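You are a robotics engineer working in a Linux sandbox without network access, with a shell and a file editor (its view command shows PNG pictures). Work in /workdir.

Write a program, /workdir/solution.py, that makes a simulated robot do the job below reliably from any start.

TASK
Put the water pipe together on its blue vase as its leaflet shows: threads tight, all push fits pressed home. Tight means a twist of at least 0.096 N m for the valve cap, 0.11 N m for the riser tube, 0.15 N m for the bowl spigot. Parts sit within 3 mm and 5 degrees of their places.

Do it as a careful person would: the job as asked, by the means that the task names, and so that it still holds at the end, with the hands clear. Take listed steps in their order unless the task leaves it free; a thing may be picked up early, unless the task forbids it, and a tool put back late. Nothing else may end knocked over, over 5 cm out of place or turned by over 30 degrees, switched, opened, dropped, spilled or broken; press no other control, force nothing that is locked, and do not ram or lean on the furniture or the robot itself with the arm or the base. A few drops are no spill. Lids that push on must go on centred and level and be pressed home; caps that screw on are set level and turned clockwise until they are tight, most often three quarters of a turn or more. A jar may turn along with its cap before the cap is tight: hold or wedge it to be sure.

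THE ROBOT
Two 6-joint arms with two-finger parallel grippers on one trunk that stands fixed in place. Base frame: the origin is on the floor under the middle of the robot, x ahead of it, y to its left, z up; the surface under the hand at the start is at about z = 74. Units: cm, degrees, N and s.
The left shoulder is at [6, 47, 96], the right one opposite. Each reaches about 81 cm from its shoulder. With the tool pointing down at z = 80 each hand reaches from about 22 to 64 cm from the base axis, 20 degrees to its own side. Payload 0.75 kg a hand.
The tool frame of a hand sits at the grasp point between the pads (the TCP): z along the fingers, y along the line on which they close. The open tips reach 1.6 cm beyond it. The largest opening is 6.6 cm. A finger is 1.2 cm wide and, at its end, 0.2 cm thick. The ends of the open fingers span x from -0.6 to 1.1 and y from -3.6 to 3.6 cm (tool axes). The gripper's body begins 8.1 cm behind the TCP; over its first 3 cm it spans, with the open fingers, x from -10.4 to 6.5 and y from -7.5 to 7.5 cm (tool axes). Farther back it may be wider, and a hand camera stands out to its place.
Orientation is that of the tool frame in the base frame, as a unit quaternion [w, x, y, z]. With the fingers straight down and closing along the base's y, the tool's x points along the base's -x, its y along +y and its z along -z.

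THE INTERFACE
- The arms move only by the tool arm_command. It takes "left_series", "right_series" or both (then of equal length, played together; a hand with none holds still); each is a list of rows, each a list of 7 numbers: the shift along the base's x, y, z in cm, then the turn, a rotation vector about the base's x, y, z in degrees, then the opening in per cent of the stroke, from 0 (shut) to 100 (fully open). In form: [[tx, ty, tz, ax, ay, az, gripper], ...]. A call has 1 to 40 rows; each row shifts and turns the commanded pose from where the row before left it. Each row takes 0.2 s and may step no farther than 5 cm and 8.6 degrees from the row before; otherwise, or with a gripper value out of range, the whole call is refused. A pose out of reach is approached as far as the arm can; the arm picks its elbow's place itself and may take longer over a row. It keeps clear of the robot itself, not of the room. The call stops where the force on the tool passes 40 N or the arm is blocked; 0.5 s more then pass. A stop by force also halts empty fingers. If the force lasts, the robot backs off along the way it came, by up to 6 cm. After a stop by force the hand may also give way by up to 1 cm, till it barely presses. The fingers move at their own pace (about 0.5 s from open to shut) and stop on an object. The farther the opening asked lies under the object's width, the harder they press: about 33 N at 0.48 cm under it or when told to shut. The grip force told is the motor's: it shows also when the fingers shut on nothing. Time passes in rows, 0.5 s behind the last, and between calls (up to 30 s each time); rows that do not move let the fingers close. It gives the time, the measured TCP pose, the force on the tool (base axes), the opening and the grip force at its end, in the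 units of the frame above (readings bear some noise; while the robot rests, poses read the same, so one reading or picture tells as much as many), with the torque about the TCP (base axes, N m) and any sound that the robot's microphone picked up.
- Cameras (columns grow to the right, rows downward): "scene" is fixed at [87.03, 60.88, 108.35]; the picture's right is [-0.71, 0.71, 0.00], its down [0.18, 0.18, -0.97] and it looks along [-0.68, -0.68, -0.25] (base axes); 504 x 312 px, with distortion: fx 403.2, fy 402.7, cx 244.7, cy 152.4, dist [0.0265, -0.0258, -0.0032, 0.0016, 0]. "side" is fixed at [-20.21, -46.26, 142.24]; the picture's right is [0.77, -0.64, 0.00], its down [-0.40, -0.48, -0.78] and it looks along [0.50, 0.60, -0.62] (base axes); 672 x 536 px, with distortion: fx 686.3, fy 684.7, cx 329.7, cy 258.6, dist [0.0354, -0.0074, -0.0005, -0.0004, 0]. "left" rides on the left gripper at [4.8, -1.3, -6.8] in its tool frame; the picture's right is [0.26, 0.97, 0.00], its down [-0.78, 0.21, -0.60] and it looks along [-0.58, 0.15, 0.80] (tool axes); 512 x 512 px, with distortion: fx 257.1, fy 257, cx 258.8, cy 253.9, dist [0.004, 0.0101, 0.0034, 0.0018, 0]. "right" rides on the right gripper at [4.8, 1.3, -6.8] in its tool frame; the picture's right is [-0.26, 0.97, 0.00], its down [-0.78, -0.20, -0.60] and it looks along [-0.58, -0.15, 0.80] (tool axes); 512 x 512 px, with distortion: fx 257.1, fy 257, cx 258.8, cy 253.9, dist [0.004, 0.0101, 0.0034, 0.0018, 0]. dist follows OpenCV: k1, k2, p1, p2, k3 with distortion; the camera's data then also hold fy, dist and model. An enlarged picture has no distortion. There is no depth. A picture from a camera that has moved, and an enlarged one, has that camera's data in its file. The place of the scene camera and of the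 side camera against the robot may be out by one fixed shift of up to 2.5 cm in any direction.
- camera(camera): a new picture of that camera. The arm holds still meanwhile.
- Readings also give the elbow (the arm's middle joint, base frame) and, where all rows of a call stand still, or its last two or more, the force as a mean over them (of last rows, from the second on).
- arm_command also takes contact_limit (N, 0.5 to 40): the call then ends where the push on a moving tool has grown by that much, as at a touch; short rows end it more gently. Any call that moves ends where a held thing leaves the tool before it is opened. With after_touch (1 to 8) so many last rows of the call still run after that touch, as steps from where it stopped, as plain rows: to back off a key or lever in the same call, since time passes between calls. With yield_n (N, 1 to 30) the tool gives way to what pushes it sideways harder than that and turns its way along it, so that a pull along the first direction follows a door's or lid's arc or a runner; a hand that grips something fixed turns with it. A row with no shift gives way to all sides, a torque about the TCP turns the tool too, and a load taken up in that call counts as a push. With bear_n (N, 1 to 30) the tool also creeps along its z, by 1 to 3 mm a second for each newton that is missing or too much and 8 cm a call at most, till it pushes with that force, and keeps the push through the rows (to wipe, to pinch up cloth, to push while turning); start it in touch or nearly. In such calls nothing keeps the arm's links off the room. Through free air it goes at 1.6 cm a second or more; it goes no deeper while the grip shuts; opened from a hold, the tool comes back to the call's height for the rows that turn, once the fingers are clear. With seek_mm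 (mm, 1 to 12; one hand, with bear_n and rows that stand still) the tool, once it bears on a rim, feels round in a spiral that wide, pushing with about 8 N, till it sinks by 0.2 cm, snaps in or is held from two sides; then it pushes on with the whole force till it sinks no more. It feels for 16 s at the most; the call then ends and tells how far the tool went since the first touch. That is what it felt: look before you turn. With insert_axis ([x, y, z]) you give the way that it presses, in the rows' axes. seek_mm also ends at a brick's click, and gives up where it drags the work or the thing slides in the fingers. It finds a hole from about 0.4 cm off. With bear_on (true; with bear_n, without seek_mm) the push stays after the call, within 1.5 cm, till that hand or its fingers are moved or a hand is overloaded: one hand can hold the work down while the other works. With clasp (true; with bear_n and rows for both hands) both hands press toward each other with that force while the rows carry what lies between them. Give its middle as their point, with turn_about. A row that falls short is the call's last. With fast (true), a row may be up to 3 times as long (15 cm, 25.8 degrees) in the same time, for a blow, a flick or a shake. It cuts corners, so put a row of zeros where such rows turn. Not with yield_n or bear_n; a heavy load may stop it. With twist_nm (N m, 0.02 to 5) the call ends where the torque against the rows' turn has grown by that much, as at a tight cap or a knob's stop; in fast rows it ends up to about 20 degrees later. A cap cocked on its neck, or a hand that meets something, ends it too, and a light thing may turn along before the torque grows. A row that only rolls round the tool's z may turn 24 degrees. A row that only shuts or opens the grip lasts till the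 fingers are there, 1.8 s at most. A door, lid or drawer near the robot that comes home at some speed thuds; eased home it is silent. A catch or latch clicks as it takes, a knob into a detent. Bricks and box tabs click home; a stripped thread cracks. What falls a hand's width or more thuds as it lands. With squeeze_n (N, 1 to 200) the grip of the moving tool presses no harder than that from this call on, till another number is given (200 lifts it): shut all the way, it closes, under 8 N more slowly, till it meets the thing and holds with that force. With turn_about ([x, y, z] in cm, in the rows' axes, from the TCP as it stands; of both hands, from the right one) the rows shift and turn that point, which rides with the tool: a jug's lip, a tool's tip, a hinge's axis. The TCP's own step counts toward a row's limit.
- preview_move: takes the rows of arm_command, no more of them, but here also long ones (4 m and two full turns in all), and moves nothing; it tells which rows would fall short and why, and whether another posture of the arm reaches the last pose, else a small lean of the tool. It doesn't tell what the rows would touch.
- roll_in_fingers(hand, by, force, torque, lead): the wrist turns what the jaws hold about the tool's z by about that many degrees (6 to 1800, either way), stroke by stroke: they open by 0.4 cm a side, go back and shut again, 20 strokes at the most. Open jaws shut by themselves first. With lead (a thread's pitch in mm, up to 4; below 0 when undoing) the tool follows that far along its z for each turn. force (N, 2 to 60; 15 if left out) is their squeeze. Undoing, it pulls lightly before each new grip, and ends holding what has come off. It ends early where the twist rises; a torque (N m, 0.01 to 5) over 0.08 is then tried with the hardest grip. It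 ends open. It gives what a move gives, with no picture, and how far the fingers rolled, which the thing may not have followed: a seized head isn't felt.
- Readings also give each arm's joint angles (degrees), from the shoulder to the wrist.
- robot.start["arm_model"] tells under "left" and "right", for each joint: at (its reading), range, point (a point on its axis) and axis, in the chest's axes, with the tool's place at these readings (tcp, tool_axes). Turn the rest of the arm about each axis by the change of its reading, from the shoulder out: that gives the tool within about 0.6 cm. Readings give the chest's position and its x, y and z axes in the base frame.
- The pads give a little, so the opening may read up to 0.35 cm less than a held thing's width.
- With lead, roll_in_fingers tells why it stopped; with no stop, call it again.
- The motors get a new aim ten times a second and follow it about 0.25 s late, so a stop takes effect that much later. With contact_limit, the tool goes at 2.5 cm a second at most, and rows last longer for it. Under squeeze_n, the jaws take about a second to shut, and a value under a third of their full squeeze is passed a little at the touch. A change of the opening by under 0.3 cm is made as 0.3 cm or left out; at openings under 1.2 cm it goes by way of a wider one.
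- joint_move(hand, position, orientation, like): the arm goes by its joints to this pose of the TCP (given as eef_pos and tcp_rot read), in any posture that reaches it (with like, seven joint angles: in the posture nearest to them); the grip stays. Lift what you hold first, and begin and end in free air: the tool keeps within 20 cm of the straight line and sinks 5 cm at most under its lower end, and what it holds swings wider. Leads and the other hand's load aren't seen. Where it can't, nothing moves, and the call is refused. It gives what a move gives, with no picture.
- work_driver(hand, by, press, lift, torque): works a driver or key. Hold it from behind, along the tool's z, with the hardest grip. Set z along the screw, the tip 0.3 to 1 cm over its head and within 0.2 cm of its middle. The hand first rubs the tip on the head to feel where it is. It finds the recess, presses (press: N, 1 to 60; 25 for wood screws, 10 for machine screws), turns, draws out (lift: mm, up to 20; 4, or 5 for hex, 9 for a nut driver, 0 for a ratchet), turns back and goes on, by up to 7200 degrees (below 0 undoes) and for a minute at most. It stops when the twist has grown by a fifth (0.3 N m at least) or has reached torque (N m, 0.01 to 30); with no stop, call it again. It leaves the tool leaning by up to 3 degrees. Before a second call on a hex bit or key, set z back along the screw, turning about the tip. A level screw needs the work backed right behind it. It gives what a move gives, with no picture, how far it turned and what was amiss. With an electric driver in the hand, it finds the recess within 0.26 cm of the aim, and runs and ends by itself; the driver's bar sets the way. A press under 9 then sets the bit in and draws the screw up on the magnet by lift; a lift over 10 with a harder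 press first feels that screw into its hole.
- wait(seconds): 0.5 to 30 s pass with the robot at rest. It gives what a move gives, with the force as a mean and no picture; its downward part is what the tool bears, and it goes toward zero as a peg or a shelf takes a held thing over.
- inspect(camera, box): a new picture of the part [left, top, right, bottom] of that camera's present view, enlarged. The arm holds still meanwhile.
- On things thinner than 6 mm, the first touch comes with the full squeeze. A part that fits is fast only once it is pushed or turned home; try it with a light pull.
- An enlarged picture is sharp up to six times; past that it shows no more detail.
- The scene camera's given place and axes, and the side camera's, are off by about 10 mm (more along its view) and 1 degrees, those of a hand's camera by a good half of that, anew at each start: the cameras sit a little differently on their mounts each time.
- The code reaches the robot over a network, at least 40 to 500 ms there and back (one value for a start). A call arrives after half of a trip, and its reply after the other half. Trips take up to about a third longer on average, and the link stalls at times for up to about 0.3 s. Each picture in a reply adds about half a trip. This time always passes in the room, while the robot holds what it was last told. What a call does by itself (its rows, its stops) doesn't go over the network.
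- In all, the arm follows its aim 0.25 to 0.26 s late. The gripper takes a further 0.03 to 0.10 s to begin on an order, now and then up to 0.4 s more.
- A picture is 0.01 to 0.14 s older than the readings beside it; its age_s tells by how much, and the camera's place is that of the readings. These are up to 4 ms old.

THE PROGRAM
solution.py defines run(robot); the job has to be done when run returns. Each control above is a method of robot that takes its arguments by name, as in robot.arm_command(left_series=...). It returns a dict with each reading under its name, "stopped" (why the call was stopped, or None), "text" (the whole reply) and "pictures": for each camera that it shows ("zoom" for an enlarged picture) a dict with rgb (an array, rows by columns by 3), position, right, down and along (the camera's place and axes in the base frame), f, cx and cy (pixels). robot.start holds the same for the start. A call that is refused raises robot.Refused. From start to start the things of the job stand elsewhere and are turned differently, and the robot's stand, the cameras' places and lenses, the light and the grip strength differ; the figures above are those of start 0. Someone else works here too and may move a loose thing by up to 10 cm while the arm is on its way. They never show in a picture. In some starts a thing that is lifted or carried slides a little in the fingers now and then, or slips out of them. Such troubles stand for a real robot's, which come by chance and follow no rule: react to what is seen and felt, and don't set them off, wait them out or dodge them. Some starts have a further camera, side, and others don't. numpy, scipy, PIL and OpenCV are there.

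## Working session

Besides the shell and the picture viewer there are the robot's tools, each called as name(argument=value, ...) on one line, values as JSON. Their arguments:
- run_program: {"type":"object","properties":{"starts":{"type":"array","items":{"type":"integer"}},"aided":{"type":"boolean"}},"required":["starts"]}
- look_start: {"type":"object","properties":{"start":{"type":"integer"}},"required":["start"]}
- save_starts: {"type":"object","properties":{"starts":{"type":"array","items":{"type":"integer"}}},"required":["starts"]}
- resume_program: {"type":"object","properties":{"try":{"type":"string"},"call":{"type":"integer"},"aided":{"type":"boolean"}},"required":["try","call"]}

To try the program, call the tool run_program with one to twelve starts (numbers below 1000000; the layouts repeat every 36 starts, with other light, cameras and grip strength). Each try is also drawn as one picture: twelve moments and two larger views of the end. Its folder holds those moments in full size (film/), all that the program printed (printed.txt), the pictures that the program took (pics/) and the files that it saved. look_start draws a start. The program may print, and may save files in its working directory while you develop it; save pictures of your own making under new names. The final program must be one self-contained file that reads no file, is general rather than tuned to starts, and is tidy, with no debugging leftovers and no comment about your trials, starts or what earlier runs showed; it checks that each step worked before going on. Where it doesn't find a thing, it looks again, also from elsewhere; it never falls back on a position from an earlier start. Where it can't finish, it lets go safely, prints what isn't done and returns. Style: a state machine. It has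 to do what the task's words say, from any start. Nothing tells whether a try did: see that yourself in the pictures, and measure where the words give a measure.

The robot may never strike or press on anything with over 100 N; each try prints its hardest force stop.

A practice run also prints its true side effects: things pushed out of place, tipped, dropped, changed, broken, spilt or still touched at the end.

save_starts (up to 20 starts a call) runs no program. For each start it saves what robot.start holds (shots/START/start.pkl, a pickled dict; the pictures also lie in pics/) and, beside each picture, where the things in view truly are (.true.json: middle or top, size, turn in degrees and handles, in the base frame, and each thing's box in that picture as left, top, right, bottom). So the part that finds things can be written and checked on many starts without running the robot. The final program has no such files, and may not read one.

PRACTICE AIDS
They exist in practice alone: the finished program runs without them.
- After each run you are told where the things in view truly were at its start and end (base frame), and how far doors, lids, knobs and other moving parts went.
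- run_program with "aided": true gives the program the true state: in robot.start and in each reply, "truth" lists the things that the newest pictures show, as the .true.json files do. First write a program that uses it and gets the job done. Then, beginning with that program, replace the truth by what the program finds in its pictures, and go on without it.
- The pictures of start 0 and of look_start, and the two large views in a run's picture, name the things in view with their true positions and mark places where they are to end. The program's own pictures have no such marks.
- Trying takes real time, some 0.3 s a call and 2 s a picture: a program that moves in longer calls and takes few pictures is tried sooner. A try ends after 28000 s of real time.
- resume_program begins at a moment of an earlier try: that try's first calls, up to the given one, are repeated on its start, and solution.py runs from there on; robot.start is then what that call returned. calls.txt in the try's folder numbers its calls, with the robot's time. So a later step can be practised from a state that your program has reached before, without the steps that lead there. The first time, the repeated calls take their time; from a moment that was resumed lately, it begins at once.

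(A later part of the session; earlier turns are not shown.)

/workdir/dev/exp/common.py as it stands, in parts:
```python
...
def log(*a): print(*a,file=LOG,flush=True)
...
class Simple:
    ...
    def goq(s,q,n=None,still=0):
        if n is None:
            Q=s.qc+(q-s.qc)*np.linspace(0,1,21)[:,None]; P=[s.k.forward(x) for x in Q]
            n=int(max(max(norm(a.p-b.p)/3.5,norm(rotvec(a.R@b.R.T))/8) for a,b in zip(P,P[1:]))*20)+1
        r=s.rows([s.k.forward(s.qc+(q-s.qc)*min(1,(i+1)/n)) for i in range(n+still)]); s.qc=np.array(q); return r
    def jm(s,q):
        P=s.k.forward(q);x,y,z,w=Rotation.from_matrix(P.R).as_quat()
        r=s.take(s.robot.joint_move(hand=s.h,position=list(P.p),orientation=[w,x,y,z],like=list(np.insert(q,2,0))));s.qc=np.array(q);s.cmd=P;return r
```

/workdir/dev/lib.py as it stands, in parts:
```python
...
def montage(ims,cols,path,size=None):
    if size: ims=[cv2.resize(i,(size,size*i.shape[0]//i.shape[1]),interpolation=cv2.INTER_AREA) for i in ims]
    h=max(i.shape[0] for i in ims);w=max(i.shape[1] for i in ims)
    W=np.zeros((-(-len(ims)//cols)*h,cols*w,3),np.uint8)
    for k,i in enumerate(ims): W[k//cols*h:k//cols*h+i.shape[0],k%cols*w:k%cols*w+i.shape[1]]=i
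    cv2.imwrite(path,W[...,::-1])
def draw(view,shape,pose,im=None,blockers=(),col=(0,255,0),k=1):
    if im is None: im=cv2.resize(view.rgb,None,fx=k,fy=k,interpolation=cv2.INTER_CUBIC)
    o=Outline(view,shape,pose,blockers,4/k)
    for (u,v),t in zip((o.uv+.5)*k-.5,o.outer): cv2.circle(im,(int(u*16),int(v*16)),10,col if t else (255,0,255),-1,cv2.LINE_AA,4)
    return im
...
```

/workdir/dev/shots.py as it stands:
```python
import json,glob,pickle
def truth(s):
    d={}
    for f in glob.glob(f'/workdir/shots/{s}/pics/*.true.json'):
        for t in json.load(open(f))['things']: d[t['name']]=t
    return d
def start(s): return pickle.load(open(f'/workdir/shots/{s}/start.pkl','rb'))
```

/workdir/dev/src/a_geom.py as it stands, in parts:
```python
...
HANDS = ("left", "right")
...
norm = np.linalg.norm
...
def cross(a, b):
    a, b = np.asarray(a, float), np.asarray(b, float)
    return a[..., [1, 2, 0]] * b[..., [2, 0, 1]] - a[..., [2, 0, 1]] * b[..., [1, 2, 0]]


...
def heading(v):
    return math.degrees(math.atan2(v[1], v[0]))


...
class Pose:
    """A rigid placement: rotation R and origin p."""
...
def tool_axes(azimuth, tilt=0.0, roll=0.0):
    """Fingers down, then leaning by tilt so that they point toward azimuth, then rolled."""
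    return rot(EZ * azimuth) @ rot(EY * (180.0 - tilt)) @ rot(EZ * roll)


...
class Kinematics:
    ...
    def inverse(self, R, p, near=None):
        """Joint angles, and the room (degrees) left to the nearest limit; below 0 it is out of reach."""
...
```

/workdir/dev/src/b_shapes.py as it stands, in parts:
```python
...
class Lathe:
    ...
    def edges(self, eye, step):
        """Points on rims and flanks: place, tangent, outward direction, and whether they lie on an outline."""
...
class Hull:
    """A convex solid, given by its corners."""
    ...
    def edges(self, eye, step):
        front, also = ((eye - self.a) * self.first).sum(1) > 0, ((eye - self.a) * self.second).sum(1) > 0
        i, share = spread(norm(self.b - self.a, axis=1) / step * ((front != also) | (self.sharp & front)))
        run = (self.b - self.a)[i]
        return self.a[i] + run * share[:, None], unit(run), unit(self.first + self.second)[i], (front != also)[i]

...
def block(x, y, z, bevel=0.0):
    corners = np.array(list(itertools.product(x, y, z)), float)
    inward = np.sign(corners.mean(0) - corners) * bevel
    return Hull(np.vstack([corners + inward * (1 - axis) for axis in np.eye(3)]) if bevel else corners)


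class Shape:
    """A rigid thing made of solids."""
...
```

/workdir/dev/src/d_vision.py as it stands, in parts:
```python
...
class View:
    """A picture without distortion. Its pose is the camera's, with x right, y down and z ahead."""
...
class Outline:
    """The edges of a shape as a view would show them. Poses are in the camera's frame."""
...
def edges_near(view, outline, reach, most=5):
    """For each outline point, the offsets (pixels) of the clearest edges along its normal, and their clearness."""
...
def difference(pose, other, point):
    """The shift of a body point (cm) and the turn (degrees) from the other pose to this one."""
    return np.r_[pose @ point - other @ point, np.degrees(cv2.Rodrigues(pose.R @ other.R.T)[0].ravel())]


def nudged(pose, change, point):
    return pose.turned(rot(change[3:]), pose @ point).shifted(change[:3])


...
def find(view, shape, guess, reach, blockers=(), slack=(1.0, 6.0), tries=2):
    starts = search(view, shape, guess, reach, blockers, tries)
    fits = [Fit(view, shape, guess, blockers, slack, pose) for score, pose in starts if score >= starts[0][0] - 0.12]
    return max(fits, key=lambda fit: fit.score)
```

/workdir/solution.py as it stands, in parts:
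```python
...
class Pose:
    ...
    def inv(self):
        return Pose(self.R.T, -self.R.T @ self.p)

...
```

```bash
cd /workdir; cat > dev/exp/vase.py <<'E'
def run(robot):
    A={h:Simple(robot,h) for h in HANDS}
    T={t['name']:t for t in robot.start['truth']}
    c=np.array(T['water pipe vase']['centre'])
    park=np.array([10,-25,105,0,100,0.])
    A['left'].jm(park)
    a=A['right']; az=heading(c-a.k.shoulder); R=tool_axes(az,10)
    def go(p,**k): return a.goq(a.k.inverse(R,np.array(p,float))[0],**k)
    def show():
        r=robot.camera(camera='scene'); log([t for t in r['truth'] if 'vase' in t['name']]); log(robot.wait(seconds=1)['text'])
    a.g=40; side=R[:,1]*2.4
    go(c+side+[0,0,14],still=3); robot.camera(camera='right')
    go(c+side+[0,0,5.6],n=10,still=3); robot.camera(camera='right'); show()
    a.g=0; a.goq(a.qc,n=5); show()
    go(c+side+[0,0,16],n=10,still=3); show()
    d=np.array([-9,-2,0.])
    go(c+side+d+[0,0,16],n=10,still=3); show()
    go(c+side+d+[0,0,5.6],n=15,still=3); show()
    a.g=40; a.goq(a.qc,n=5)
    go(c+side+d+[0,0,16],n=10,still=3); show()
E
cat dev/src/a_geom.py dev/exp/common.py dev/exp/vase.py > solution.py
cd dev; python3 -c "
import shots,numpy as np
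for s in (3,6,8,9,19,21,24,34):
    t=shots.truth(s); c=np.array(t['water pipe vase']['centre'][:2])+[-9,-2]
    print(s,sorted((round(float(np.linalg.norm(np.array(v['centre'][:2])-c)-max(v['size'])/2),1),k) for k,v in t.items() if 'vase' not in k and 'leaf' not in k)[:2])
"
```

```text
3 [(1.6, 'coal lid'), (8.5, 'brass collar')]
6 [(5.1, 'riser tube'), (10.3, 'coal lid')]
8 [(3.3, 'riser tube'), (7.2, 'brass collar')]
9 [(0.5, 'brass collar'), (7.8, 'orange bowl seal')]
19 [(2.9, 'clay pipe head'), (10.3, 'small black seal')]
21 [(6.7, 'large white seal'), (7.7, 'coal lid')]
24 [(3.6, 'green stem bead'), (11.9, 'orange bowl seal')]
34 [(6.0, 'green stem bead'), (7.7, 'coal lid')]
```

run_program(starts=[21], aided=true)

```text
start 21: the program ran to its end; ended at 44 s after 23 calls; force stops 0; side effects: none; picture: runs/011_start21/film.png
truly, at the start (base frame, cm): water pipe vase middle [46.0, -12.5, 79.2], turned -92.0 degrees; valve ball middle [43.5, 5.5, 76.8], turned -90.0 degrees; brass collar middle [36.6, 1.0, 75.3], turned 157.0 degrees; green stem bead middle [26.0, -20.1, 75.5], turned 101.0 degrees; coal dish middle [56.1, -29.5, 74.8], turned -19.0 degrees; coal lid middle [35.2, -24.8, 75.6], turned 5.0 degrees; large white seal middle [34.3, -5.6, 75.2], turned -1.0 degrees; water pipe hub middle [57.6, 9.6, 76.6], turned -162.0 degrees; valve cap middle [30.0, 1.4, 75.0], turned 6.0 degrees; small black seal middle [28.7, 16.7, 74.9], turned -98.0 degrees; hose spigot middle [51.2, -2.6, 74.9], turned 15.0 degrees; riser tube middle [26.5, 6.8, 75.0], turned -136.0 degrees; bowl spigot middle [56.2, -15.9, 75.4], turned -137.0 degrees; orange bowl seal middle [35.8, -42.6, 75.0], turned 135.0 degrees; clay pipe head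 middle [33.8, -35.1, 76.6], turned -83.0 degrees; dome stud middle [28.1, 31.6, 76.8], turned -90.0 degrees
truly, at the end (base frame, cm): water pipe vase middle [38.8, -14.3, 79.2], turned -92.0 degrees; valve ball middle [43.5, 5.5, 76.8], turned -90.0 degrees; brass collar middle [36.6, 1.0, 75.3], turned 157.0 degrees; green stem bead middle [26.0, -20.1, 75.5], turned 101.0 degrees; coal dish middle [56.1, -29.5, 74.8], turned -19.0 degrees; coal lid middle [35.2, -24.8, 75.6], turned 5.0 degrees; large white seal middle [34.3, -5.6, 75.2], turned -1.0 degrees; water pipe hub middle [57.6, 9.6, 76.6], turned -162.0 degrees; valve cap middle [30.0, 1.4, 75.0], turned 6.0 degrees; small black seal middle [28.7, 16.7, 74.9], turned -98.0 degrees; hose spigot middle [51.2, -2.6, 74.9], turned 15.0 degrees; riser tube middle [26.5, 6.8, 75.0], turned -136.0 degrees; bowl spigot middle [56.2, -15.9, 75.4], turned -137.0 degrees; orange bowl seal middle [35.8, -42.6, 75.0], turned 135.0 degrees; clay pipe head middle [33.8, -35.1, 76.6], turned -83.0 degrees; dome stud middle [28.1, 43.0, 76.8], turned -90.0 degrees
```

```bash
cd /workdir; grep -v "^left" runs/011_start21/log.txt | cut -c1-250 | grep -v chest; cat runs/011_start21/calls.txt | cut -c1-200
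```

```text
[{'name': 'water pipe vase', 'centre': [38.8, -14.3, 79.2], 'size': [12.2, 12.2, 10.5], 'yaw': -92.0, 'tilt': 0, 'foot_top_z': [74.0, 84.5]}]
time: 11.8
right_eef_pos: [44.41, -10.86, 84.85]
right_tcp_rot: [0.082, -0.347, 0.934, 0.036]
right_force: [1.2, -0.1, 2.3]
right_mean force: [0.78, 0.27, 1.99]
right_wrist_torque: [-0.03, 0.07, -0.02]
right_width: 2.61
right_grip_force: 0.0
right_joint angles: [43.2, 34.9, 0.0, 80.2, 0.2, 54.8, 2.3]
right_elbow: [22.1, -31.89, 117.19]
[{'name': 'water pipe vase', 'centre': [38.8, -14.3, 79.2], 'size': [12.2, 12.2, 10.5], 'yaw': -92.0, 'tilt': 0, 'foot_top_z': [74.0, 84.5]}]
time: 16.4
right_eef_pos: [44.36, -10.89, 84.65]
right_tcp_rot: [0.081, -0.347, 0.934, 0.036]
right_force: [1.1, 1.5, 2.0]
right_mean force: [1.39, 1.19, 1.51]
right_wrist_torque: [-0.03, 0.06, 0.06]
right_width: 0.0
right_grip_force: 25.9
right_joint angles: [43.2, 34.9, 0.0, 80.5, 0.2, 54.4, 2.3]
right_elbow: [22.1, -31.89, 117.19]
[{'name': 'water pipe vase', 'centre': [38.8, -14.3, 79.2], 'size': [12.2, 12.2, 10.5], 'yaw': -92.0, 'tilt': 0, 'foot_top_z': [74.0, 84.5]}]
time: 22.4
right_eef_pos: [44.26, -10.93, 93.75]
right_tcp_rot: [0.065, -0.347, 0.935, 0.029]
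right_force: [2.0, 1.1, -2.0]
right_mean force: [0.71, 0.86, -2.5]
right_wrist_torque: [-0.05, 0.0, 0.04]
right_width: 0.0
right_grip_force: 25.9
right_joint angles: [43.2, 30.2, 0.0, 70.2, 0.2, 71.4, 2.4]
right_elbow: [20.7, -33.09, 118.91]
[{'name': 'water pipe vase', 'centre': [38.8, -14.3, 79.2], 'size': [12.2, 12.2, 10.5], 'yaw': -92.0, 'tilt': 0, 'foot_top_z': [74.0, 84.5]}]
time: 28.4
right_eef_pos: [35.48, -12.87, 94.66]
right_tcp_rot: [0.073, -0.348, 0.934, 0.031]
right_force: [4.5, 5.7, -1.4]
right_mean force: [4.79, 4.91, -0.16]
right_wrist_torque: [-0.01, 0.06, 0.0]
right_width: 0.0
right_grip_force: 25.7
right_joint angles: [49.7, 14.8, 0.0, 92.9, -1.2, 63.4, 9.3]
right_elbow: [14.69, -36.8, 123.5]
[{'name': 'water pipe vase', 'centre': [38.8, -14.3, 79.2], 'size': [12.2, 12.2, 10.5], 'yaw': -92.0, 'tilt': 0, 'foot_top_z': [74.0, 84.5]}]
time: 35.4
right_eef_pos: [35.53, -12.74, 85.19]
right_tcp_rot: [0.082, -0.347, 0.934, 0.036]
right_force: [0.5, -0.3, 2.2]
right_mean force: [0.85, 0.28, 2.04]
right_wrist_torque: [0.01, 0.04, 0.08]
right_width: 0.0
right_grip_force: 25.9
right_joint angles: [49.7, 22.0, 0.0, 101.9, -1.4, 45.9, 9.8]
right_elbow: [16.9, -34.22, 121.6]
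[{'name': 'water pipe vase', 'centre': [38.8, -14.3, 79.2], 'size': [12.2, 12.2, 10.5], 'yaw': -92.0, 'tilt': 0, 'foot_top_z': [74.0, 84.5]}]
time: 43.6
right_eef_pos: [35.17, -13.07, 94.12]
right_tcp_rot: [0.069, -0.345, 0.936, 0.025]
right_force: [0.4, 0.9, -2.8]
right_mean force: [0.09, 0.43, -3.08]
right_wrist_torque: [0.03, -0.06, -0.03]
right_width: 2.61
right_grip_force: 0.1
right_joint angles: [50.0, 14.9, 0.0, 93.8, -1.6, 63.1, 10.1]
right_elbow: [14.61, -36.7, 123.51]
1 1.9 s joint_move
2 4.6 s arm_command
3 5.1 s camera
4 8.8 s arm_command
5 9.2 s camera
6 9.8 s camera
7 11.8 s wait
8 13.9 s arm_command
9 14.3 s camera
10 16.4 s wait
11 19.9 s arm_command
12 20.3 s camera
13 22.4 s wait
14 26.0 s arm_command
15 26.3 s camera
16 28.4 s wait
17 32.9 s arm_command
18 33.4 s camera
19 35.4 s wait
20 37.5 s arm_command
21 41.1 s arm_command
22 41.5 s camera
23 43.6 s wait
```

View /workdir/runs/011_start21/film.png

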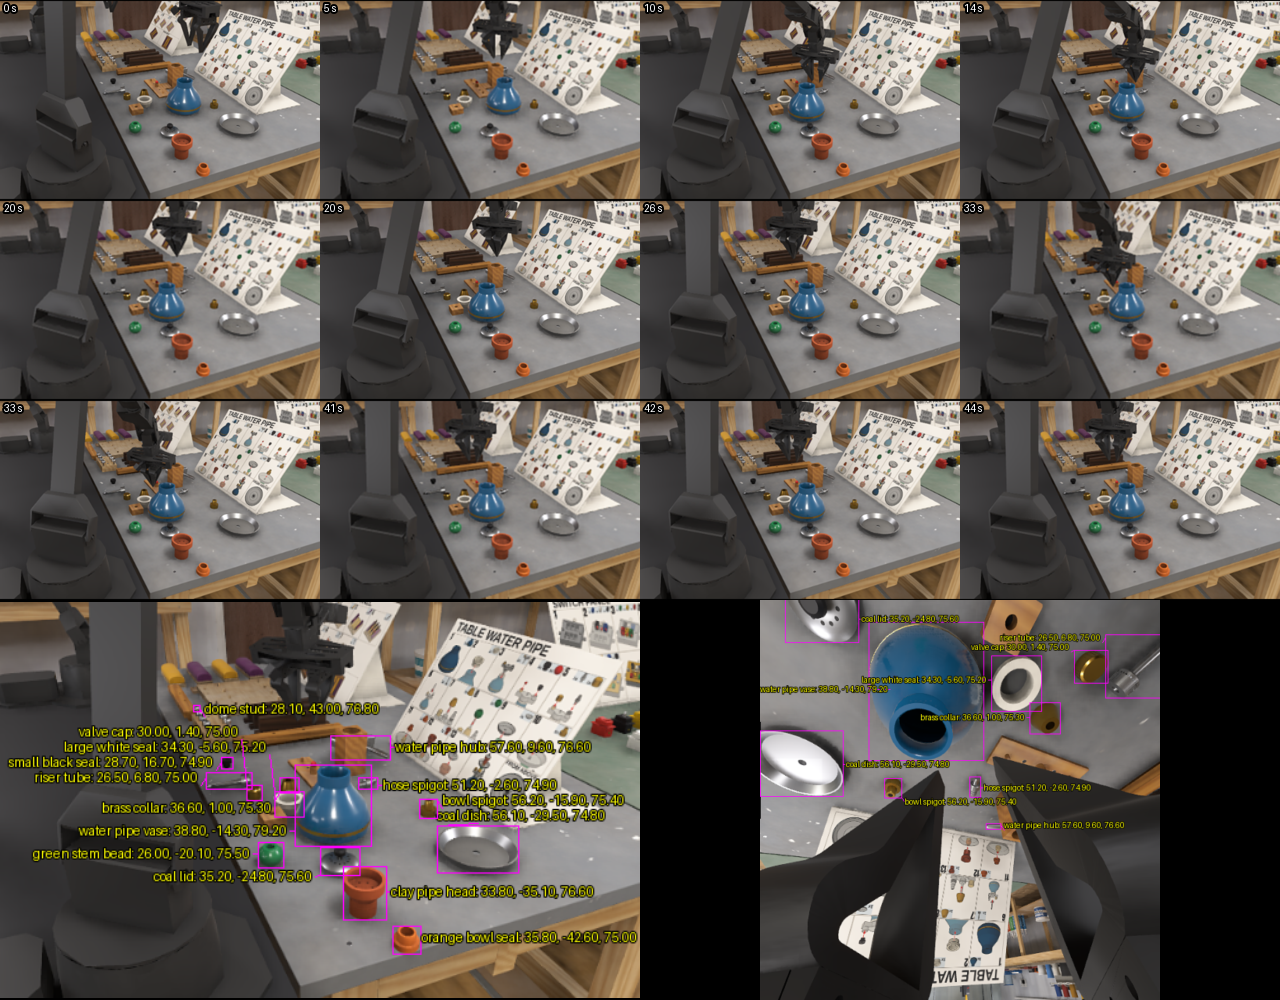

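```bash
cd /workdir; cat > dev/exp/vase.py <<'E'
def run(robot):
    A={h:Simple(robot,h) for h in HANDS}
    park=np.array([10,-25,105,0,100,0.])
    A['left'].jm(park)
    def where():
        r=robot.camera(camera='scene'); t=[t for t in r['truth'] if 'vase' in t['name']]; log(t); return np.array(t[0]['centre'])
    c=where()
    a=A['right']; az=heading(c-a.k.shoulder); R=tool_axes(az,10)
    def go(p,**k): return a.goq(a.k.inverse(R,np.array(p,float))[0],**k)
    def show():
        where(); log(robot.wait(seconds=1)['text'])
    a.g=50; side=R[:,1]*2.4
    for i in range(3):
        go(c+side+[0,0,14],still=3)
        go(c+side+[0,0,9],still=3); robot.camera(camera='right')
        c2=where()
        if norm(c2-c)<.5: break
        c=c2
    go(c+side+[0,0,5.2],n=10,still=3); robot.camera(camera='right'); show()
    a.g=0; a.goq(a.qc,n=5); show()
    go(c+side+[0,0,16],n=10,still=3); show()
    d=np.array([-8,-3,0.])
    go(c+side+d+[0,0,16],n=10,still=3); show()
    go(c+side+d+[0,0,5.6],n=15,still=3); show()
    a.g=40; a.goq(a.qc,n=5)
    go(c+side+d+[0,0,16],n=10,still=3); show()
E
cat dev/src/a_geom.py dev/exp/common.py dev/exp/vase.py > solution.py
```

```text
(no output)
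```

run_program(starts=[6,34], aided=true)

```text
start 6: the program ran to its end; ended at 43 s after 26 calls; force stops 0; side effects: none; picture: runs/012_start6/film.png
truly, at the start (base frame, cm): water pipe vase middle [40.8, -13.7, 79.2], turned -88.0 degrees; valve ball middle [38.5, 5.5, 76.8], turned -90.0 degrees; brass collar middle [57.4, -13.8, 75.3], turned 17.0 degrees; green stem bead middle [35.8, -40.1, 75.5], turned -179.0 degrees; coal dish middle [53.2, -31.2, 74.8], turned 87.0 degrees; coal lid middle [39.1, -26.6, 75.6], turned -111.0 degrees; large white seal middle [48.1, -2.7, 75.2], turned 95.0 degrees; water pipe hub middle [50.0, 9.4, 76.6], turned 72.0 degrees; valve cap middle [55.7, -4.0, 75.0], turned -15.0 degrees; small black seal middle [53.1, 19.0, 74.9], turned -11.0 degrees; hose spigot middle [24.7, -38.2, 74.9], turned -95.0 degrees; riser tube middle [22.6, -17.3, 75.0], turned 115.0 degrees; bowl spigot middle [27.5, 15.9, 75.4], turned -9.0 degrees; orange bowl seal middle [42.4, -35.4, 75.0], turned -72.0 degrees; clay pipe head middle [26.9, -29.3, 76.6], turned -14.0 degrees; oak cap rail middle [40.5, 24.9, 75.3], turned 0.0 degrees
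truly, at the end (base frame, cm): water pipe vase middle [32.4, -17.3, 79.2], turned -100.0 degrees; valve ball middle [38.5, 5.5, 76.8], turned -90.0 degrees; brass collar middle [57.4, -13.8, 75.3], turned 17.0 degrees; green stem bead middle [35.8, -40.1, 75.5], turned -179.0 degrees; coal dish middle [53.2, -31.2, 74.8], turned 87.0 degrees; coal lid middle [39.1, -26.6, 75.6], turned -111.0 degrees; large white seal middle [48.1, -2.7, 75.2], turned 95.0 degrees; water pipe hub middle [50.0, 9.4, 76.6], turned 72.0 degrees; valve cap middle [55.7, -4.0, 75.0], turned -15.0 degrees; small black seal middle [53.1, 19.0, 74.9], turned -11.0 degrees; hose spigot middle [24.7, -38.2, 74.9], turned -95.0 degrees; riser tube middle [22.6, -17.3, 75.0], turned 115.0 degrees; bowl spigot middle [27.5, 15.9, 75.4], turned -9.0 degrees; orange bowl seal middle [42.4, -35.4, 75.0], turned -72.0 degrees; clay pipe head middle [26.9, -29.3, 76.6], turned -14.0 degrees; dome stud middle [27.9, 39.2, 76.8], turned -90.0 degrees

start 34: the program ran to its end; ended at 38 s after 26 calls; force stops 0; side effects: none; picture: runs/012_start34/film.png
truly, at the start (base frame, cm): water pipe vase middle [48.9, -17.5, 79.2], turned -17.0 degrees; valve ball middle [43.5, 5.5, 76.8], turned -90.0 degrees; brass collar middle [36.9, -1.9, 75.3], turned -124.0 degrees; green stem bead middle [32.0, -18.8, 75.5], turned 172.0 degrees; coal dish middle [53.4, -33.5, 74.8], turned -6.0 degrees; coal lid middle [32.3, -26.7, 75.6], turned -17.0 degrees; large white seal middle [27.5, 14.1, 75.2], turned -78.0 degrees; water pipe hub middle [55.2, 16.2, 76.6], turned 176.0 degrees; valve cap middle [50.8, -4.2, 75.0], turned 67.0 degrees; small black seal middle [61.6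, -8.5, 74.9], turned -139.0 degrees; hose spigot middle [29.7, 3.4, 74.9], turned 89.0 degrees; riser tube middle [37.6, 13.6, 75.3], turned -122.0 degrees; bowl spigot middle [51.8, 0.8, 75.4], turned 75.0 degrees; orange bowl seal middle [24.9, -6.6, 75.0], turned 71.0 degrees; clay pipe head middle [36.5, -36.3, 76.6], turned 44.0 degrees; dome stud middle [28.1, 31.6, 76.8], turned -90.0 degrees
truly, at the end (base frame, cm): water pipe vase middle [40.3, -20.4, 79.2], turned -23.0 degrees; valve ball middle [43.5, 5.5, 76.8], turned -90.0 degrees; brass collar middle [36.9, -1.9, 75.3], turned -124.0 degrees; green stem bead middle [32.0, -18.8, 75.5], turned 172.0 degrees; coal dish middle [53.4, -33.5, 74.8], turned -6.0 degrees; coal lid middle [32.3, -26.7, 75.6], turned -17.0 degrees; large white seal middle [27.5, 14.1, 75.2], turned -78.0 degrees; water pipe hub middle [55.2, 16.2, 76.6], turned 176.0 degrees; valve cap middle [50.8, -4.2, 75.0], turned 67.0 degrees; small black seal middle [61.6, -8.5, 74.9], turned -139.0 degrees; hose spigot middle [29.7, 3.4, 74.9], turned 89.0 degrees; riser tube middle [37.6, 13.6, 75.3], turned -122.0 degrees; bowl spigot middle [51.8, 0.8, 75.4], turned 75.0 degrees; orange bowl seal middle [24.9, -6.6, 75.0], turned 71.0 degrees; clay pipe head middle [36.5, -36.3, 76.6], turned 44.0 degrees; dome stud middle [28.1, 43.0, 76.8], turned -90.0 degrees
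```

```bash
cd /workdir; grep -E "centre|right_(eef|mean|width|grip)" runs/012_start6/log.txt | cut -c1-200 | paste - - - - - | sed "s/'name': 'water pipe vase', //; s/'size': \[12.2, 12.2, 10.5\],//"
```

```text
[{'centre': [40.8, -13.7, 79.2],  'yaw': -88.0, 'tilt': 0, 'foot_top_z': [74.0, 84.5]}]	[{'name': 'water pipe vase', 'centre': [40.8, -13.7, 79.2], 'size': [12.2, 12.2, 10.5], 'yaw': -88.0, 'tilt': 0, 'foot_top_z': [74.0, 84.5]}]	[{'name': 'water pipe vase', 'centre': [40.8, -13.7, 79.2], 'size': [12.2, 12.2, 10.5], 'yaw': -88.0, 'tilt': 0, 'foot_top_z': [74.0, 84.5]}]	right_eef_pos: [39.2, -12.23, 84.69]	right_mean force: [0.28, -0.17, 2.0]
right_width: 3.29	right_grip_force: 0.0	[{'centre': [40.6, -14.5, 79.3],  'yaw': -100.0, 'tilt': 0, 'foot_top_z': [74.0, 84.5]}]	right_eef_pos: [39.08, -12.14, 84.63]	right_mean force: [-1.89, -1.78, 3.62]
right_width: 0.52	right_grip_force: 32.6	[{'centre': [39.9, -14.6, 87.6],  'yaw': -100.0, 'tilt': 4, 'foot_top_z': [81.8, 93.3]}]	right_eef_pos: [38.78, -12.34, 93.13]	right_mean force: [1.09, 1.26, -9.26]
right_width: 0.5	right_grip_force: 32.9	[{'centre': [32.3, -17.5, 88.6],  'yaw': -100.0, 'tilt': 3, 'foot_top_z': [82.9, 94.3]}]	right_eef_pos: [31.16, -15.31, 94.08]	right_mean force: [4.88, 5.24, -6.16]
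right_width: 0.5	right_grip_force: 33.3	[{'centre': [32.5, -17.4, 79.5],  'yaw': -101.0, 'tilt': 2, 'foot_top_z': [73.9, 85.1]}]	right_eef_pos: [31.04, -15.21, 84.96]	right_mean force: [-0.11, 0.1, 1.67]
right_width: 0.5	right_grip_force: 33.1	[{'centre': [32.4, -17.3, 79.2],  'yaw': -100.0, 'tilt': 0, 'foot_top_z': [74.0, 84.5]}]	right_eef_pos: [30.85, -15.35, 94.52]	right_mean force: [0.13, 0.74, -2.85]
right_width: 2.61	right_grip_force: 0.0			
```

```bash
cd /workdir/dev; cat > /tmp/g.py <<'E'
from lib import *
F,G,J=pickle.load(open('../runs/010_start4/more.pkl','rb'))
g=lambda p:(255*(p['rgb']/255)**.5).astype(np.uint8)
ims=[g(G[i][3])[::-1,::-1] for i in (0,1,3)]+[g(F[i][4]) for i in (6,8,10)]
montage(ims,3,'../pics/m2.png')
E
PYTHONPATH=. python3 /tmp/g.py; sed -n 1,200p calshape.py | tail -45
```

```text
        D,T,_=pickle.load(open(f'../runs/{r}/views.pkl','rb'))
        out+=[(View.of(V['zoom']),T[n]) for V in D if V['name']==n]
    if 'hub' in n:
        import shots
        out=out[1::2]+[(View.of(load_pic(f'../runs/009_start32/pics/{i:03d}_zoom.png')),shots.truth(32)[n]) for i in (39,54,64,69,74)]
    return out
if __name__=='__main__':
    ims=[];res={}
    for n in M:
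        if sys.argv[1:] and not any(a in n for a in sys.argv[1:]): continue
        p=dict(M[n][0]); keys=list(p); x0=np.array([p[k] for k in keys]); shape=make(n,p); F=[];B=[]
        for v,t in data(n):
            B.append([Shape(block((-2.4,2.4),(-2.4,2.4),(-.5,8.45)))] if 'hub' in n and t['tilt']<45 else [])
            Ps=[v.pose.inv@P for P in true_pose(t,shape)]
            c=sorted((search(v,shape,P,4,[(s,P) for s in B[-1]])[0] for P in Ps),key=lambda x:-x[0])[:4]
            rng=np.random.default_rng(0)
            c=sorted((search(v,shape,nudged(P,rng.normal(size=6)*[0,0,.4,3,3,3],shape.middle),2,[(s,P) for s in B[-1]])[0] for _,P in c for k in range(25)),key=lambda x:-x[0])[:5]
            F.append(max((Fit(v,shape,P,[(s,P) for s in B[-1]],(2,5)) for _,P in c),key=lambda f:f.score))
        for it in range(6):
            obs=[]
            for f,b in zip(F,B):
                o=Outline(f.view,shape,f.pose,[(s,f.pose) for s in b]); w=[3,2,2,1.5,1.2,1][it]; off,cl=edges_near(f.view,o,7); j=(cl*np.exp(-.5*(off/w)**2)).argmax(1); off,cl=off[np.arange(len(j)),j],cl[np.arange(len(j)),j]; obs.append((o,off,cl))
            rows=[];rhs=[];W=[]
            sh=[make(n,{**p,k:p[k]+.01}) for k in keys]
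            for i,(f,(o,off,cl)) in enumerate(zip(F,obs)):
                X,nn=o.points,o.normal
                pull=np.c_[nn,-(nn*X[:,:2]).sum(1)/X[:,2]]*f.view.f/X[:,2:]
                J=np.zeros((len(X),len(keys)+6*len(F))); J[:,len(keys)+6*i:][:,:6]=np.c_[pull,np.radians(cross(X-f.pose@shape.middle,pull))]
                def dist(s):
                    e=[np.concatenate(x) for x in zip(*(so.edges(f.pose.inv.p,.02) for so in s.solids))]; P=f.pose@e[0]; t=e[1]@f.pose.R.T; d,j=cKDTree(P).query(X); dv=P[j]-X; dv-=t[j]*(dv*t[j]).sum(1)[:,None]
                    return (dv*pull).sum(1)*(d<.06)
                d0=dist(shape)
                for k,s in enumerate(sh): J[:,k]=np.clip((dist(s)-d0)/.01,-1.5*norm(pull,axis=1),1.5*norm(pull,axis=1))
                rows.append(J);rhs.append(off);W.append(cl*.3)
            J,r,w=np.vstack(rows),np.concatenate(rhs),np.concatenate(W); x=np.array([p[k] for k in keys])
            pr=np.r_[np.full(len(keys),1/.12**2),np.tile([1,1,1,.1,.1,.1],len(F))]; d=np.zeros(J.shape[1])
            for wd in (3,1.5,1):
                ww=w/(1+((J@d-r)/wd)**2)**2; H=J.T@(J*ww[:,None])+np.diag(pr); d=np.linalg.solve(H,J.T@(ww*r)-pr*np.r_[x-x0,np.zeros(6*len(F))])
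            p=dict(zip(keys,x+d[:len(keys)])); shape=make(n,p)
            for i,f in enumerate(F): f.pose=nudged(f.pose,d[len(keys)+6*i:][:6],shape.middle)
        sd=np.sqrt(np.diag(np.linalg.inv(H)))
        G=[Fit(f.view,shape,f.pose,[(s,f.pose) for s in b]) for f,b in zip(F,B)]
        print(n,' '.join(f'{k}={p[k]:.3f}'+('?' if s>.03 else '') for k,s in zip(keys,sd)),np.array([g.score for g in G]),flush=True)
        res[n]=p; ims+=[crop(g.view,shape,g.pose,380) for g in (G[::2]+G[-1:] if len(G)>4 else [])]
    montage(ims,5,'../pics/m2.png'); pickle.dump(res,open('shapes.pkl','wb'))Traceback (most recent call last):
  File "/tmp/g.py", line 1, in <module>
    from lib import *
  File "/workdir/dev/lib.py", line 3, in <module>
    for _f in sorted(glob.glob('/workdir/dev/src/*.py')): exec(compile(open(_f).read(),_f,'exec'))
                                                          ~~~~^^^^^^^^^^^^^^^^^^^^^^^^^^^^^^^^^^^^
  File "/workdir/dev/src/a_geom.py", line 5, in <module>
    import cv2
ModuleNotFoundError: No module named 'cv2'
```

View /workdir/pics/m2.png

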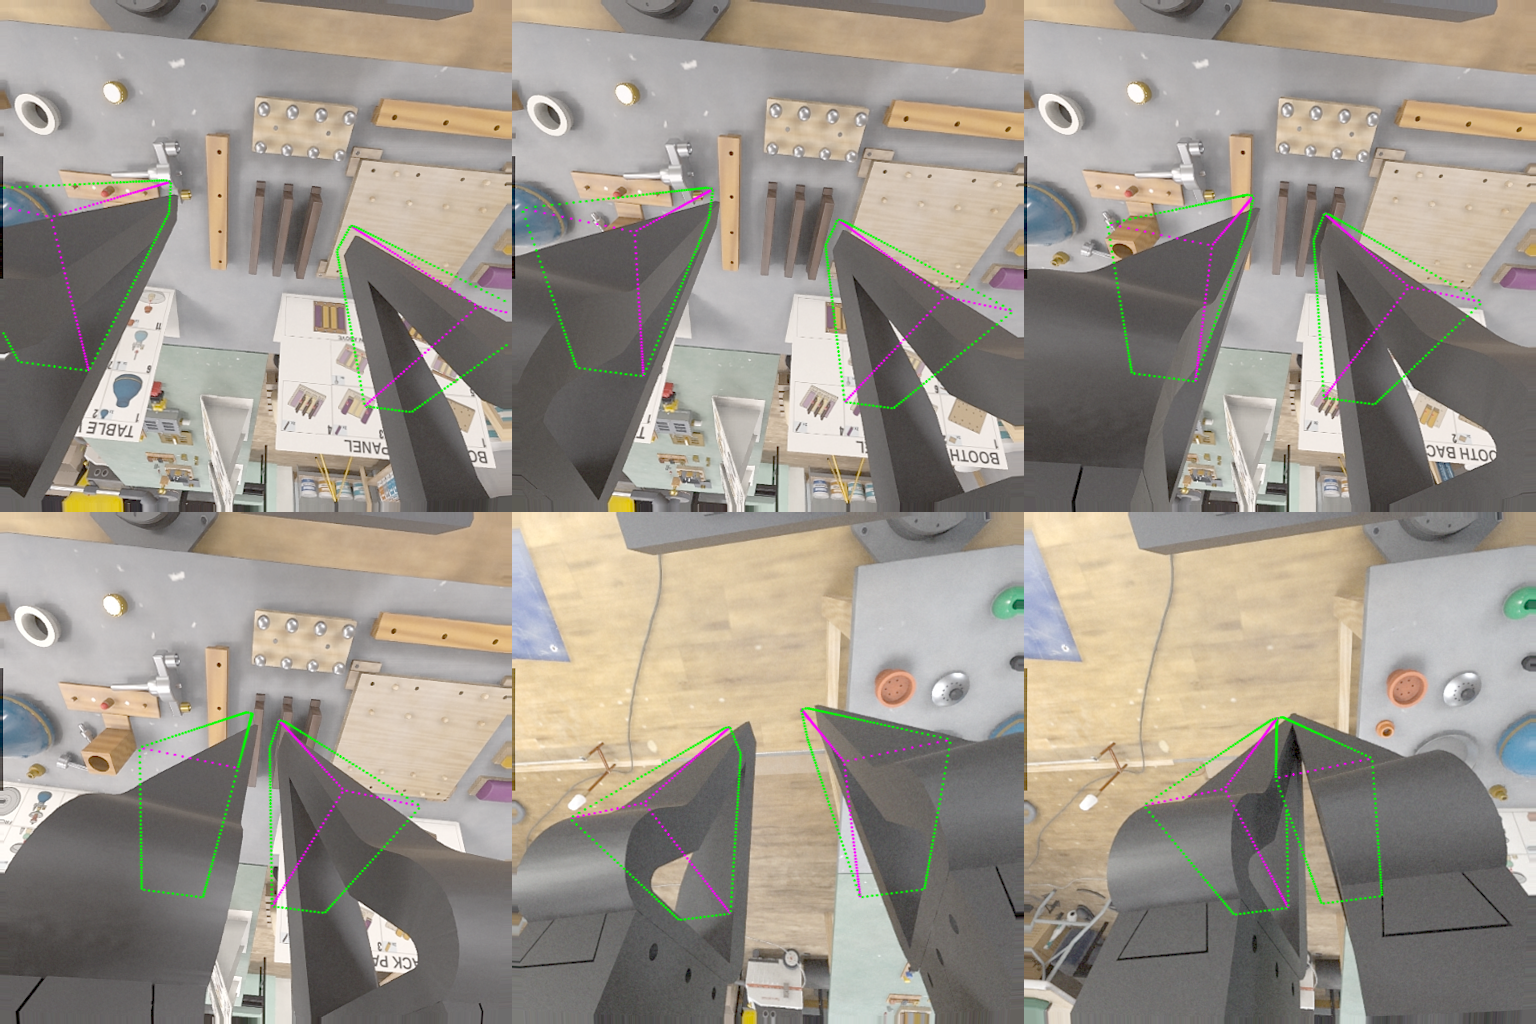

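```bash
cd /workdir/dev; python3 - < /tmp/g.py
```

```text
(no output)
```

View /workdir/pics/m2.png

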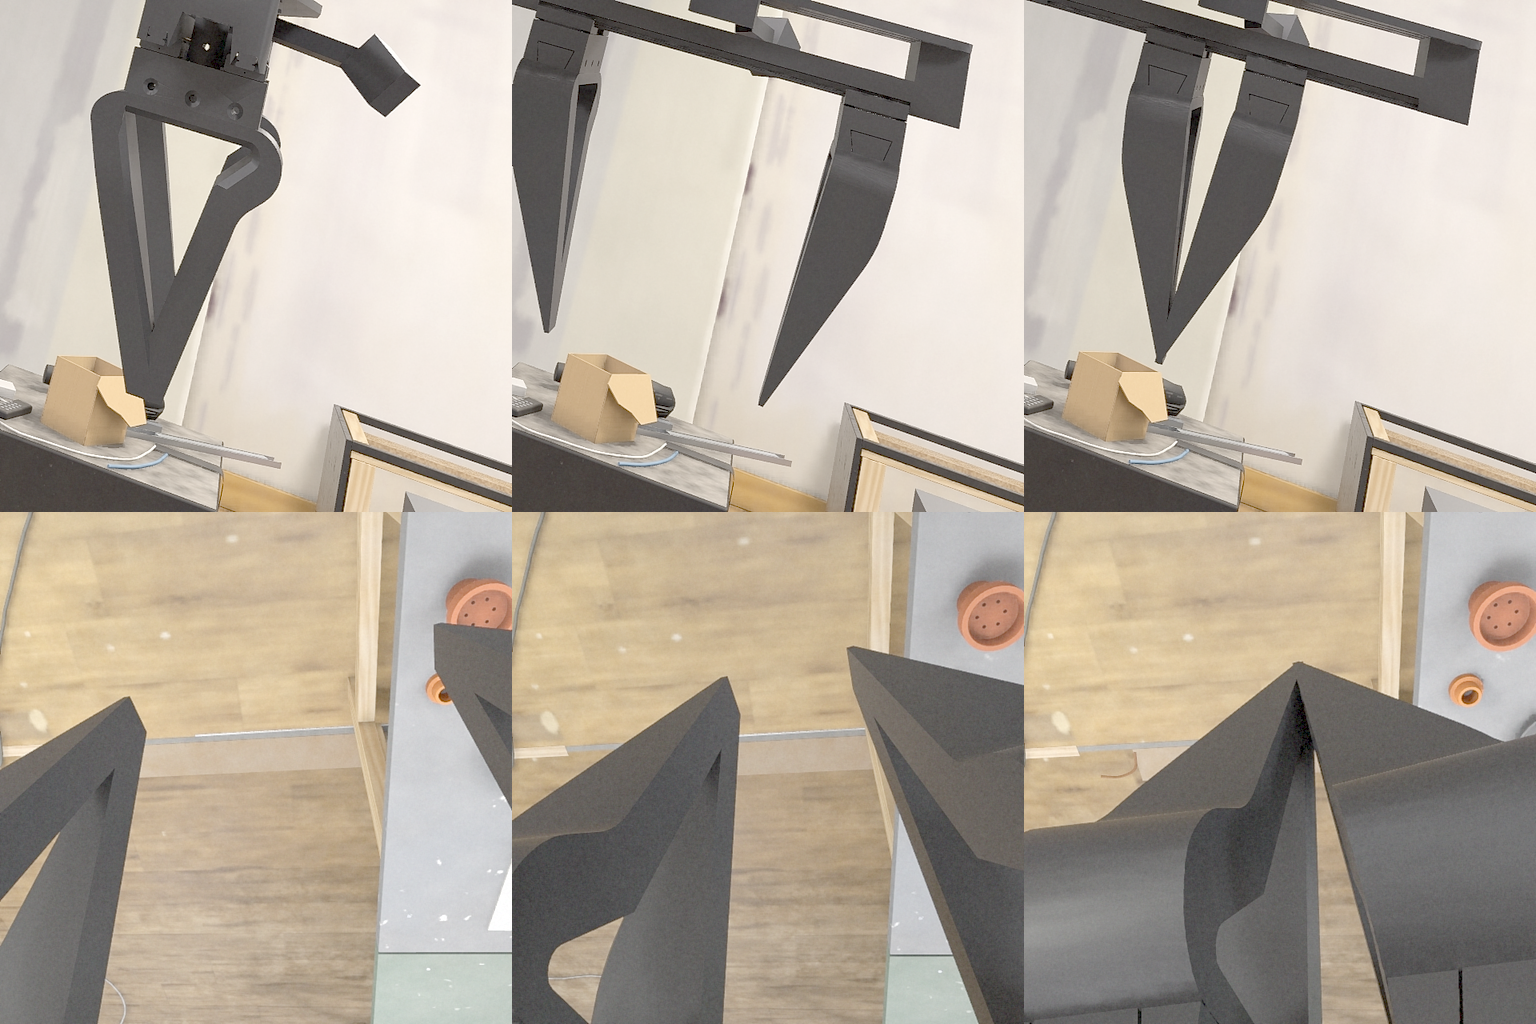

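```bash
cd /workdir/dev; cat > calgen.py <<'E'
from lib import *
def refine(p,make,groups,sd=.3,widths=(4,3,2,2,1.5,1.2,1),keep=None):
    """groups: dict(pose,prior,slack,views=[(view,arg,blockers)]); make(p,arg)->Shape"""
    keys=list(p); x0=np.array([p[k] for k in keys]); n=len(keys); mid=np.zeros(3)
    for w in widths:
        H=np.zeros((n+6*len(groups),)*2); g=np.zeros(len(H)); cache={}; obs=[]
        for i,G in enumerate(groups):
            for v,arg,b in G['views']:
                if arg not in cache: cache[arg]=[make(p,arg)]+[make({**p,k:p[k]+.01},arg) for k in keys]
                sh=cache[arg]; P=G['pose']; o=Outline(v,sh[0],P,[(s,P) for s in b],5)
                if len(o.uv)<5: continue
                off,cl=edges_near(v,o,int(2*w)+3); j=(cl*np.exp(-.5*(off/w)**2)).argmax(1); off,cl=off[np.arange(len(j)),j],cl[np.arange(len(j)),j]
                X,nn=o.points,o.normal
                if keep: cl=cl*keep(P.inv@X,o)
                pull=np.c_[nn,-(nn*X[:,:2]).sum(1)/X[:,2]]*v.f/X[:,2:]
                def dist(s):
                    e=[np.concatenate(x) for x in zip(*(so.edges(P.inv.p,.04) for so in s.solids))]; Q=P@e[0]; t=e[1]@P.R.T; d,j=cKDTree(Q).query(X); dv=Q[j]-X; dv-=t[j]*(dv*t[j]).sum(1)[:,None]
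                    return (dv*pull).sum(1)*(d<.08)
                d0=dist(sh[0]); lim=1.5*norm(pull,axis=1)
                J=np.c_[np.array([np.clip((dist(s)-d0)/.01,-lim,lim) for s in sh[1:]]).T,pull,np.radians(cross(X-P@mid,pull))]
                obs.append((np.r_[np.arange(n),n+6*i+np.arange(6)],J,off,cl*.3))
        pr=np.concatenate([np.full(n,sd**-2.)]+[np.repeat(G['slack'],3)**-2. for G in groups])
        r0=np.concatenate([np.array([p[k] for k in keys])-x0]+[difference(G['pose'],G['prior'],mid) for G in groups]); d=np.zeros(len(H))
        for wd in (2*w,w,w*.8):
            H=np.diag(pr); g=-pr*r0
            for idx,J,r,ww in obs:
                ww=ww/(1+((J@d[idx]-r)/wd)**2)**2; H[np.ix_(idx,idx)]+=J.T@(J*ww[:,None]); g[idx]+=J.T@(ww*r)
            d=np.linalg.solve(H,g)
        p={k:p[k]+d[j] for j,k in enumerate(keys)}
        for i,G in enumerate(groups): G['pose']=nudged(G['pose'],d[n+6*i:][:6],mid)
        print(w,'inlier',sum((ww*(abs(J@d[idx]-r)<1)).sum() for idx,J,r,ww in obs)/sum(ww.sum() for *_,ww in obs),flush=True)
    s=np.sqrt(np.diag(np.linalg.inv(H)))
    print(', '.join(f'{k}={p[k]:.3f}'+('?' if e>.05 else '') for k,e in zip(keys,s)))
    return p
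E
cat > calfinger.py <<'E'
from calgen import *
import shots
def read_pose(r,h):
    q=r[h+'_tcp_rot']; return Pose(Rotation.from_quat([q[1],q[2],q[3],q[0]]).as_matrix(),r[h+'_eef_pos'])
ST=[shots.start(s) for s in sorted(map(int,os.listdir('../shots')))]
MOUNT={}
for h in HANDS:
    L=[read_pose(s,h).inv@View.of(s['pictures'][h]).pose for s in ST]
    MOUNT[h]=Pose(Rotation.from_matrix([l.R for l in L]).mean().as_matrix(),np.mean([l.p for l in L],0))
F,G,J=pickle.load(open('../runs/010_start4/more.pkl','rb'))
p=dict(za=1.6,zb=1.6,a=-.3,b=.9,y0=0,y1=.2,y2=.2,A=-1.9,A2=-1.9,B=1.7,B2=1.7,Y0=.45,Y3=.45,Y1=1.9,Y2=1.9,k=0)
def make(p,w):
    h=w/2*(1+p['k']/3)
    return Shape(*[Hull([(x,s*(h+y),z) for x,y,z in [(p['a'],p['y0'],p['za']),(p['b'],p['y0'],p['zb']),(p['a'],p['y1'],p['za']),(p['b'],p['y2'],p['zb']),(p['A'],p['Y0'],-3.),(p['A2'],p['Y1'],-3.),(p['B'],p['Y3'],-3.),(p['B2'],p['Y2'],-3.)]],crease=179) for s in (1,-1)])
def bulge(w): return Shape(*[block((1.2,2.6),sorted((s*(w/2+.8),s*(w/2+2.4))),(-6,-3.6)) for s in (1,-1)],*[block((-3,1.9),sorted((s*(w/2+.4),s*(w/2+2.1))),(-3.4,-2.8)) for s in (1,-1)])
def grp(views,prior,slack,reach):
    v,w=views[0]; P=prior
    for r in (reach,.3): P=find(v,make(p,w),P,r,[(bulge(w),P)],slack).pose
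    return dict(pose=P,prior=prior,slack=slack,views=[(v,w,[bulge(w)]) for v,w in views])
keep=lambda X,o:X[:,2]>-2.7
def own(): return [grp([(View.of(F[i][k]),F[i][1]) for i in r for k in (3,4)],MOUNT[h].inv,(.35,.6),1) for h,r in (('left',(2,0,1,3)),('right',(8,6,7,9)))]
def side(): return [grp([(View.of(g[2]),g[1]),(View.of(g[3]),g[1])],View.of(g[2]).pose.inv@Pose(*g[0]),(3,4),5) for g in G]
for it in range(2):
    GR=own()+side(); p=refine(p,make,GR,keep=keep,widths=(8,6,4,3,2,1.5))
GR+=[grp([(View.of(s['pictures'][h]),6.6)],MOUNT[h].inv,(.35,.6),1.2) for s in ST for h in HANDS]
p=refine(p,make,GR,keep=keep,widths=(3,2,1.5,1.2,1))
D=np.array([difference(g['pose'].inv,g['prior'].inv,np.zeros(3)) for g in GR[9:]]); print(D[::2].mean(0),D[1::2].mean(0),D.std(0),abs(D).max(0))
ims=[]
for g,i in ((0,1),(0,3),(1,7),(2,1),(3,1),(5,1),(8,1),(12,0)):
    g=GR[g]; v,w,b=g['views'][i]; ims.append(draw(v,make(p,w),g['pose'],(255*(v.rgb/255)**.5).astype(np.uint8),[(b[0],g['pose'])]))
montage(ims,4,'../pics/m2.png'); pickle.dump([(g['pose'].R,g['pose'].p) for g in GR],open('fingerposes.pkl','wb'))
E
time python3 calfinger.py
```

```text
8 inlier 0.9671345
6 inlier 0.9786836
4 inlier 0.9820075
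3 inlier 0.97731334
2 inlier 0.98013264
1.5 inlier 0.98592484
za=1.624?, zb=1.633?, a=-0.239?, b=0.743?, y0=-0.004, y1=0.133, y2=0.158, A=-1.907?, A2=-1.942?, B=1.717?, B2=1.622?, Y0=0.457, Y3=0.512, Y1=2.202?, Y2=2.243?, k=-0.073?
8 inlier 0.97556925
6 inlier 0.9774238
4 inlier 0.98169434
3 inlier 0.9813239
2 inlier 0.9869763
1.5 inlier 0.9880109
za=1.689?, zb=1.704?, a=-0.232?, b=0.740?, y0=-0.004, y1=0.134, y2=0.160, A=-1.925?, A2=-2.005?, B=1.686?, B2=1.641?, Y0=0.464, Y3=0.514, Y1=2.228?, Y2=2.267?, k=-0.087?
3 inlier 0.97070974
2 inlier 0.9742448
1.5 inlier 0.9752105
1.2 inlier 0.9739677
1 inlier 0.97310656
za=1.271?, zb=1.279?, a=0.087?, b=1.014?, y0=-0.003, y1=0.128, y2=0.162, A=-1.448?, A2=-1.527?, B=1.875?, B2=1.859, Y0=0.420, Y3=0.464, Y1=2.048?, Y2=2.052?, k=-0.191
[-0.04  0.12 -0.07 -0.15  0.03  0.18] [-0.01 -0.04  0.11 -0.02 -0.02  0.07] [0.31 0.37 0.38 0.24 0.23 0.48] [0.82 0.94 1.13 0.76 0.63 1.5 ]
real	0m18.646s
user	0m17.367s
sys	0m1.968s
```

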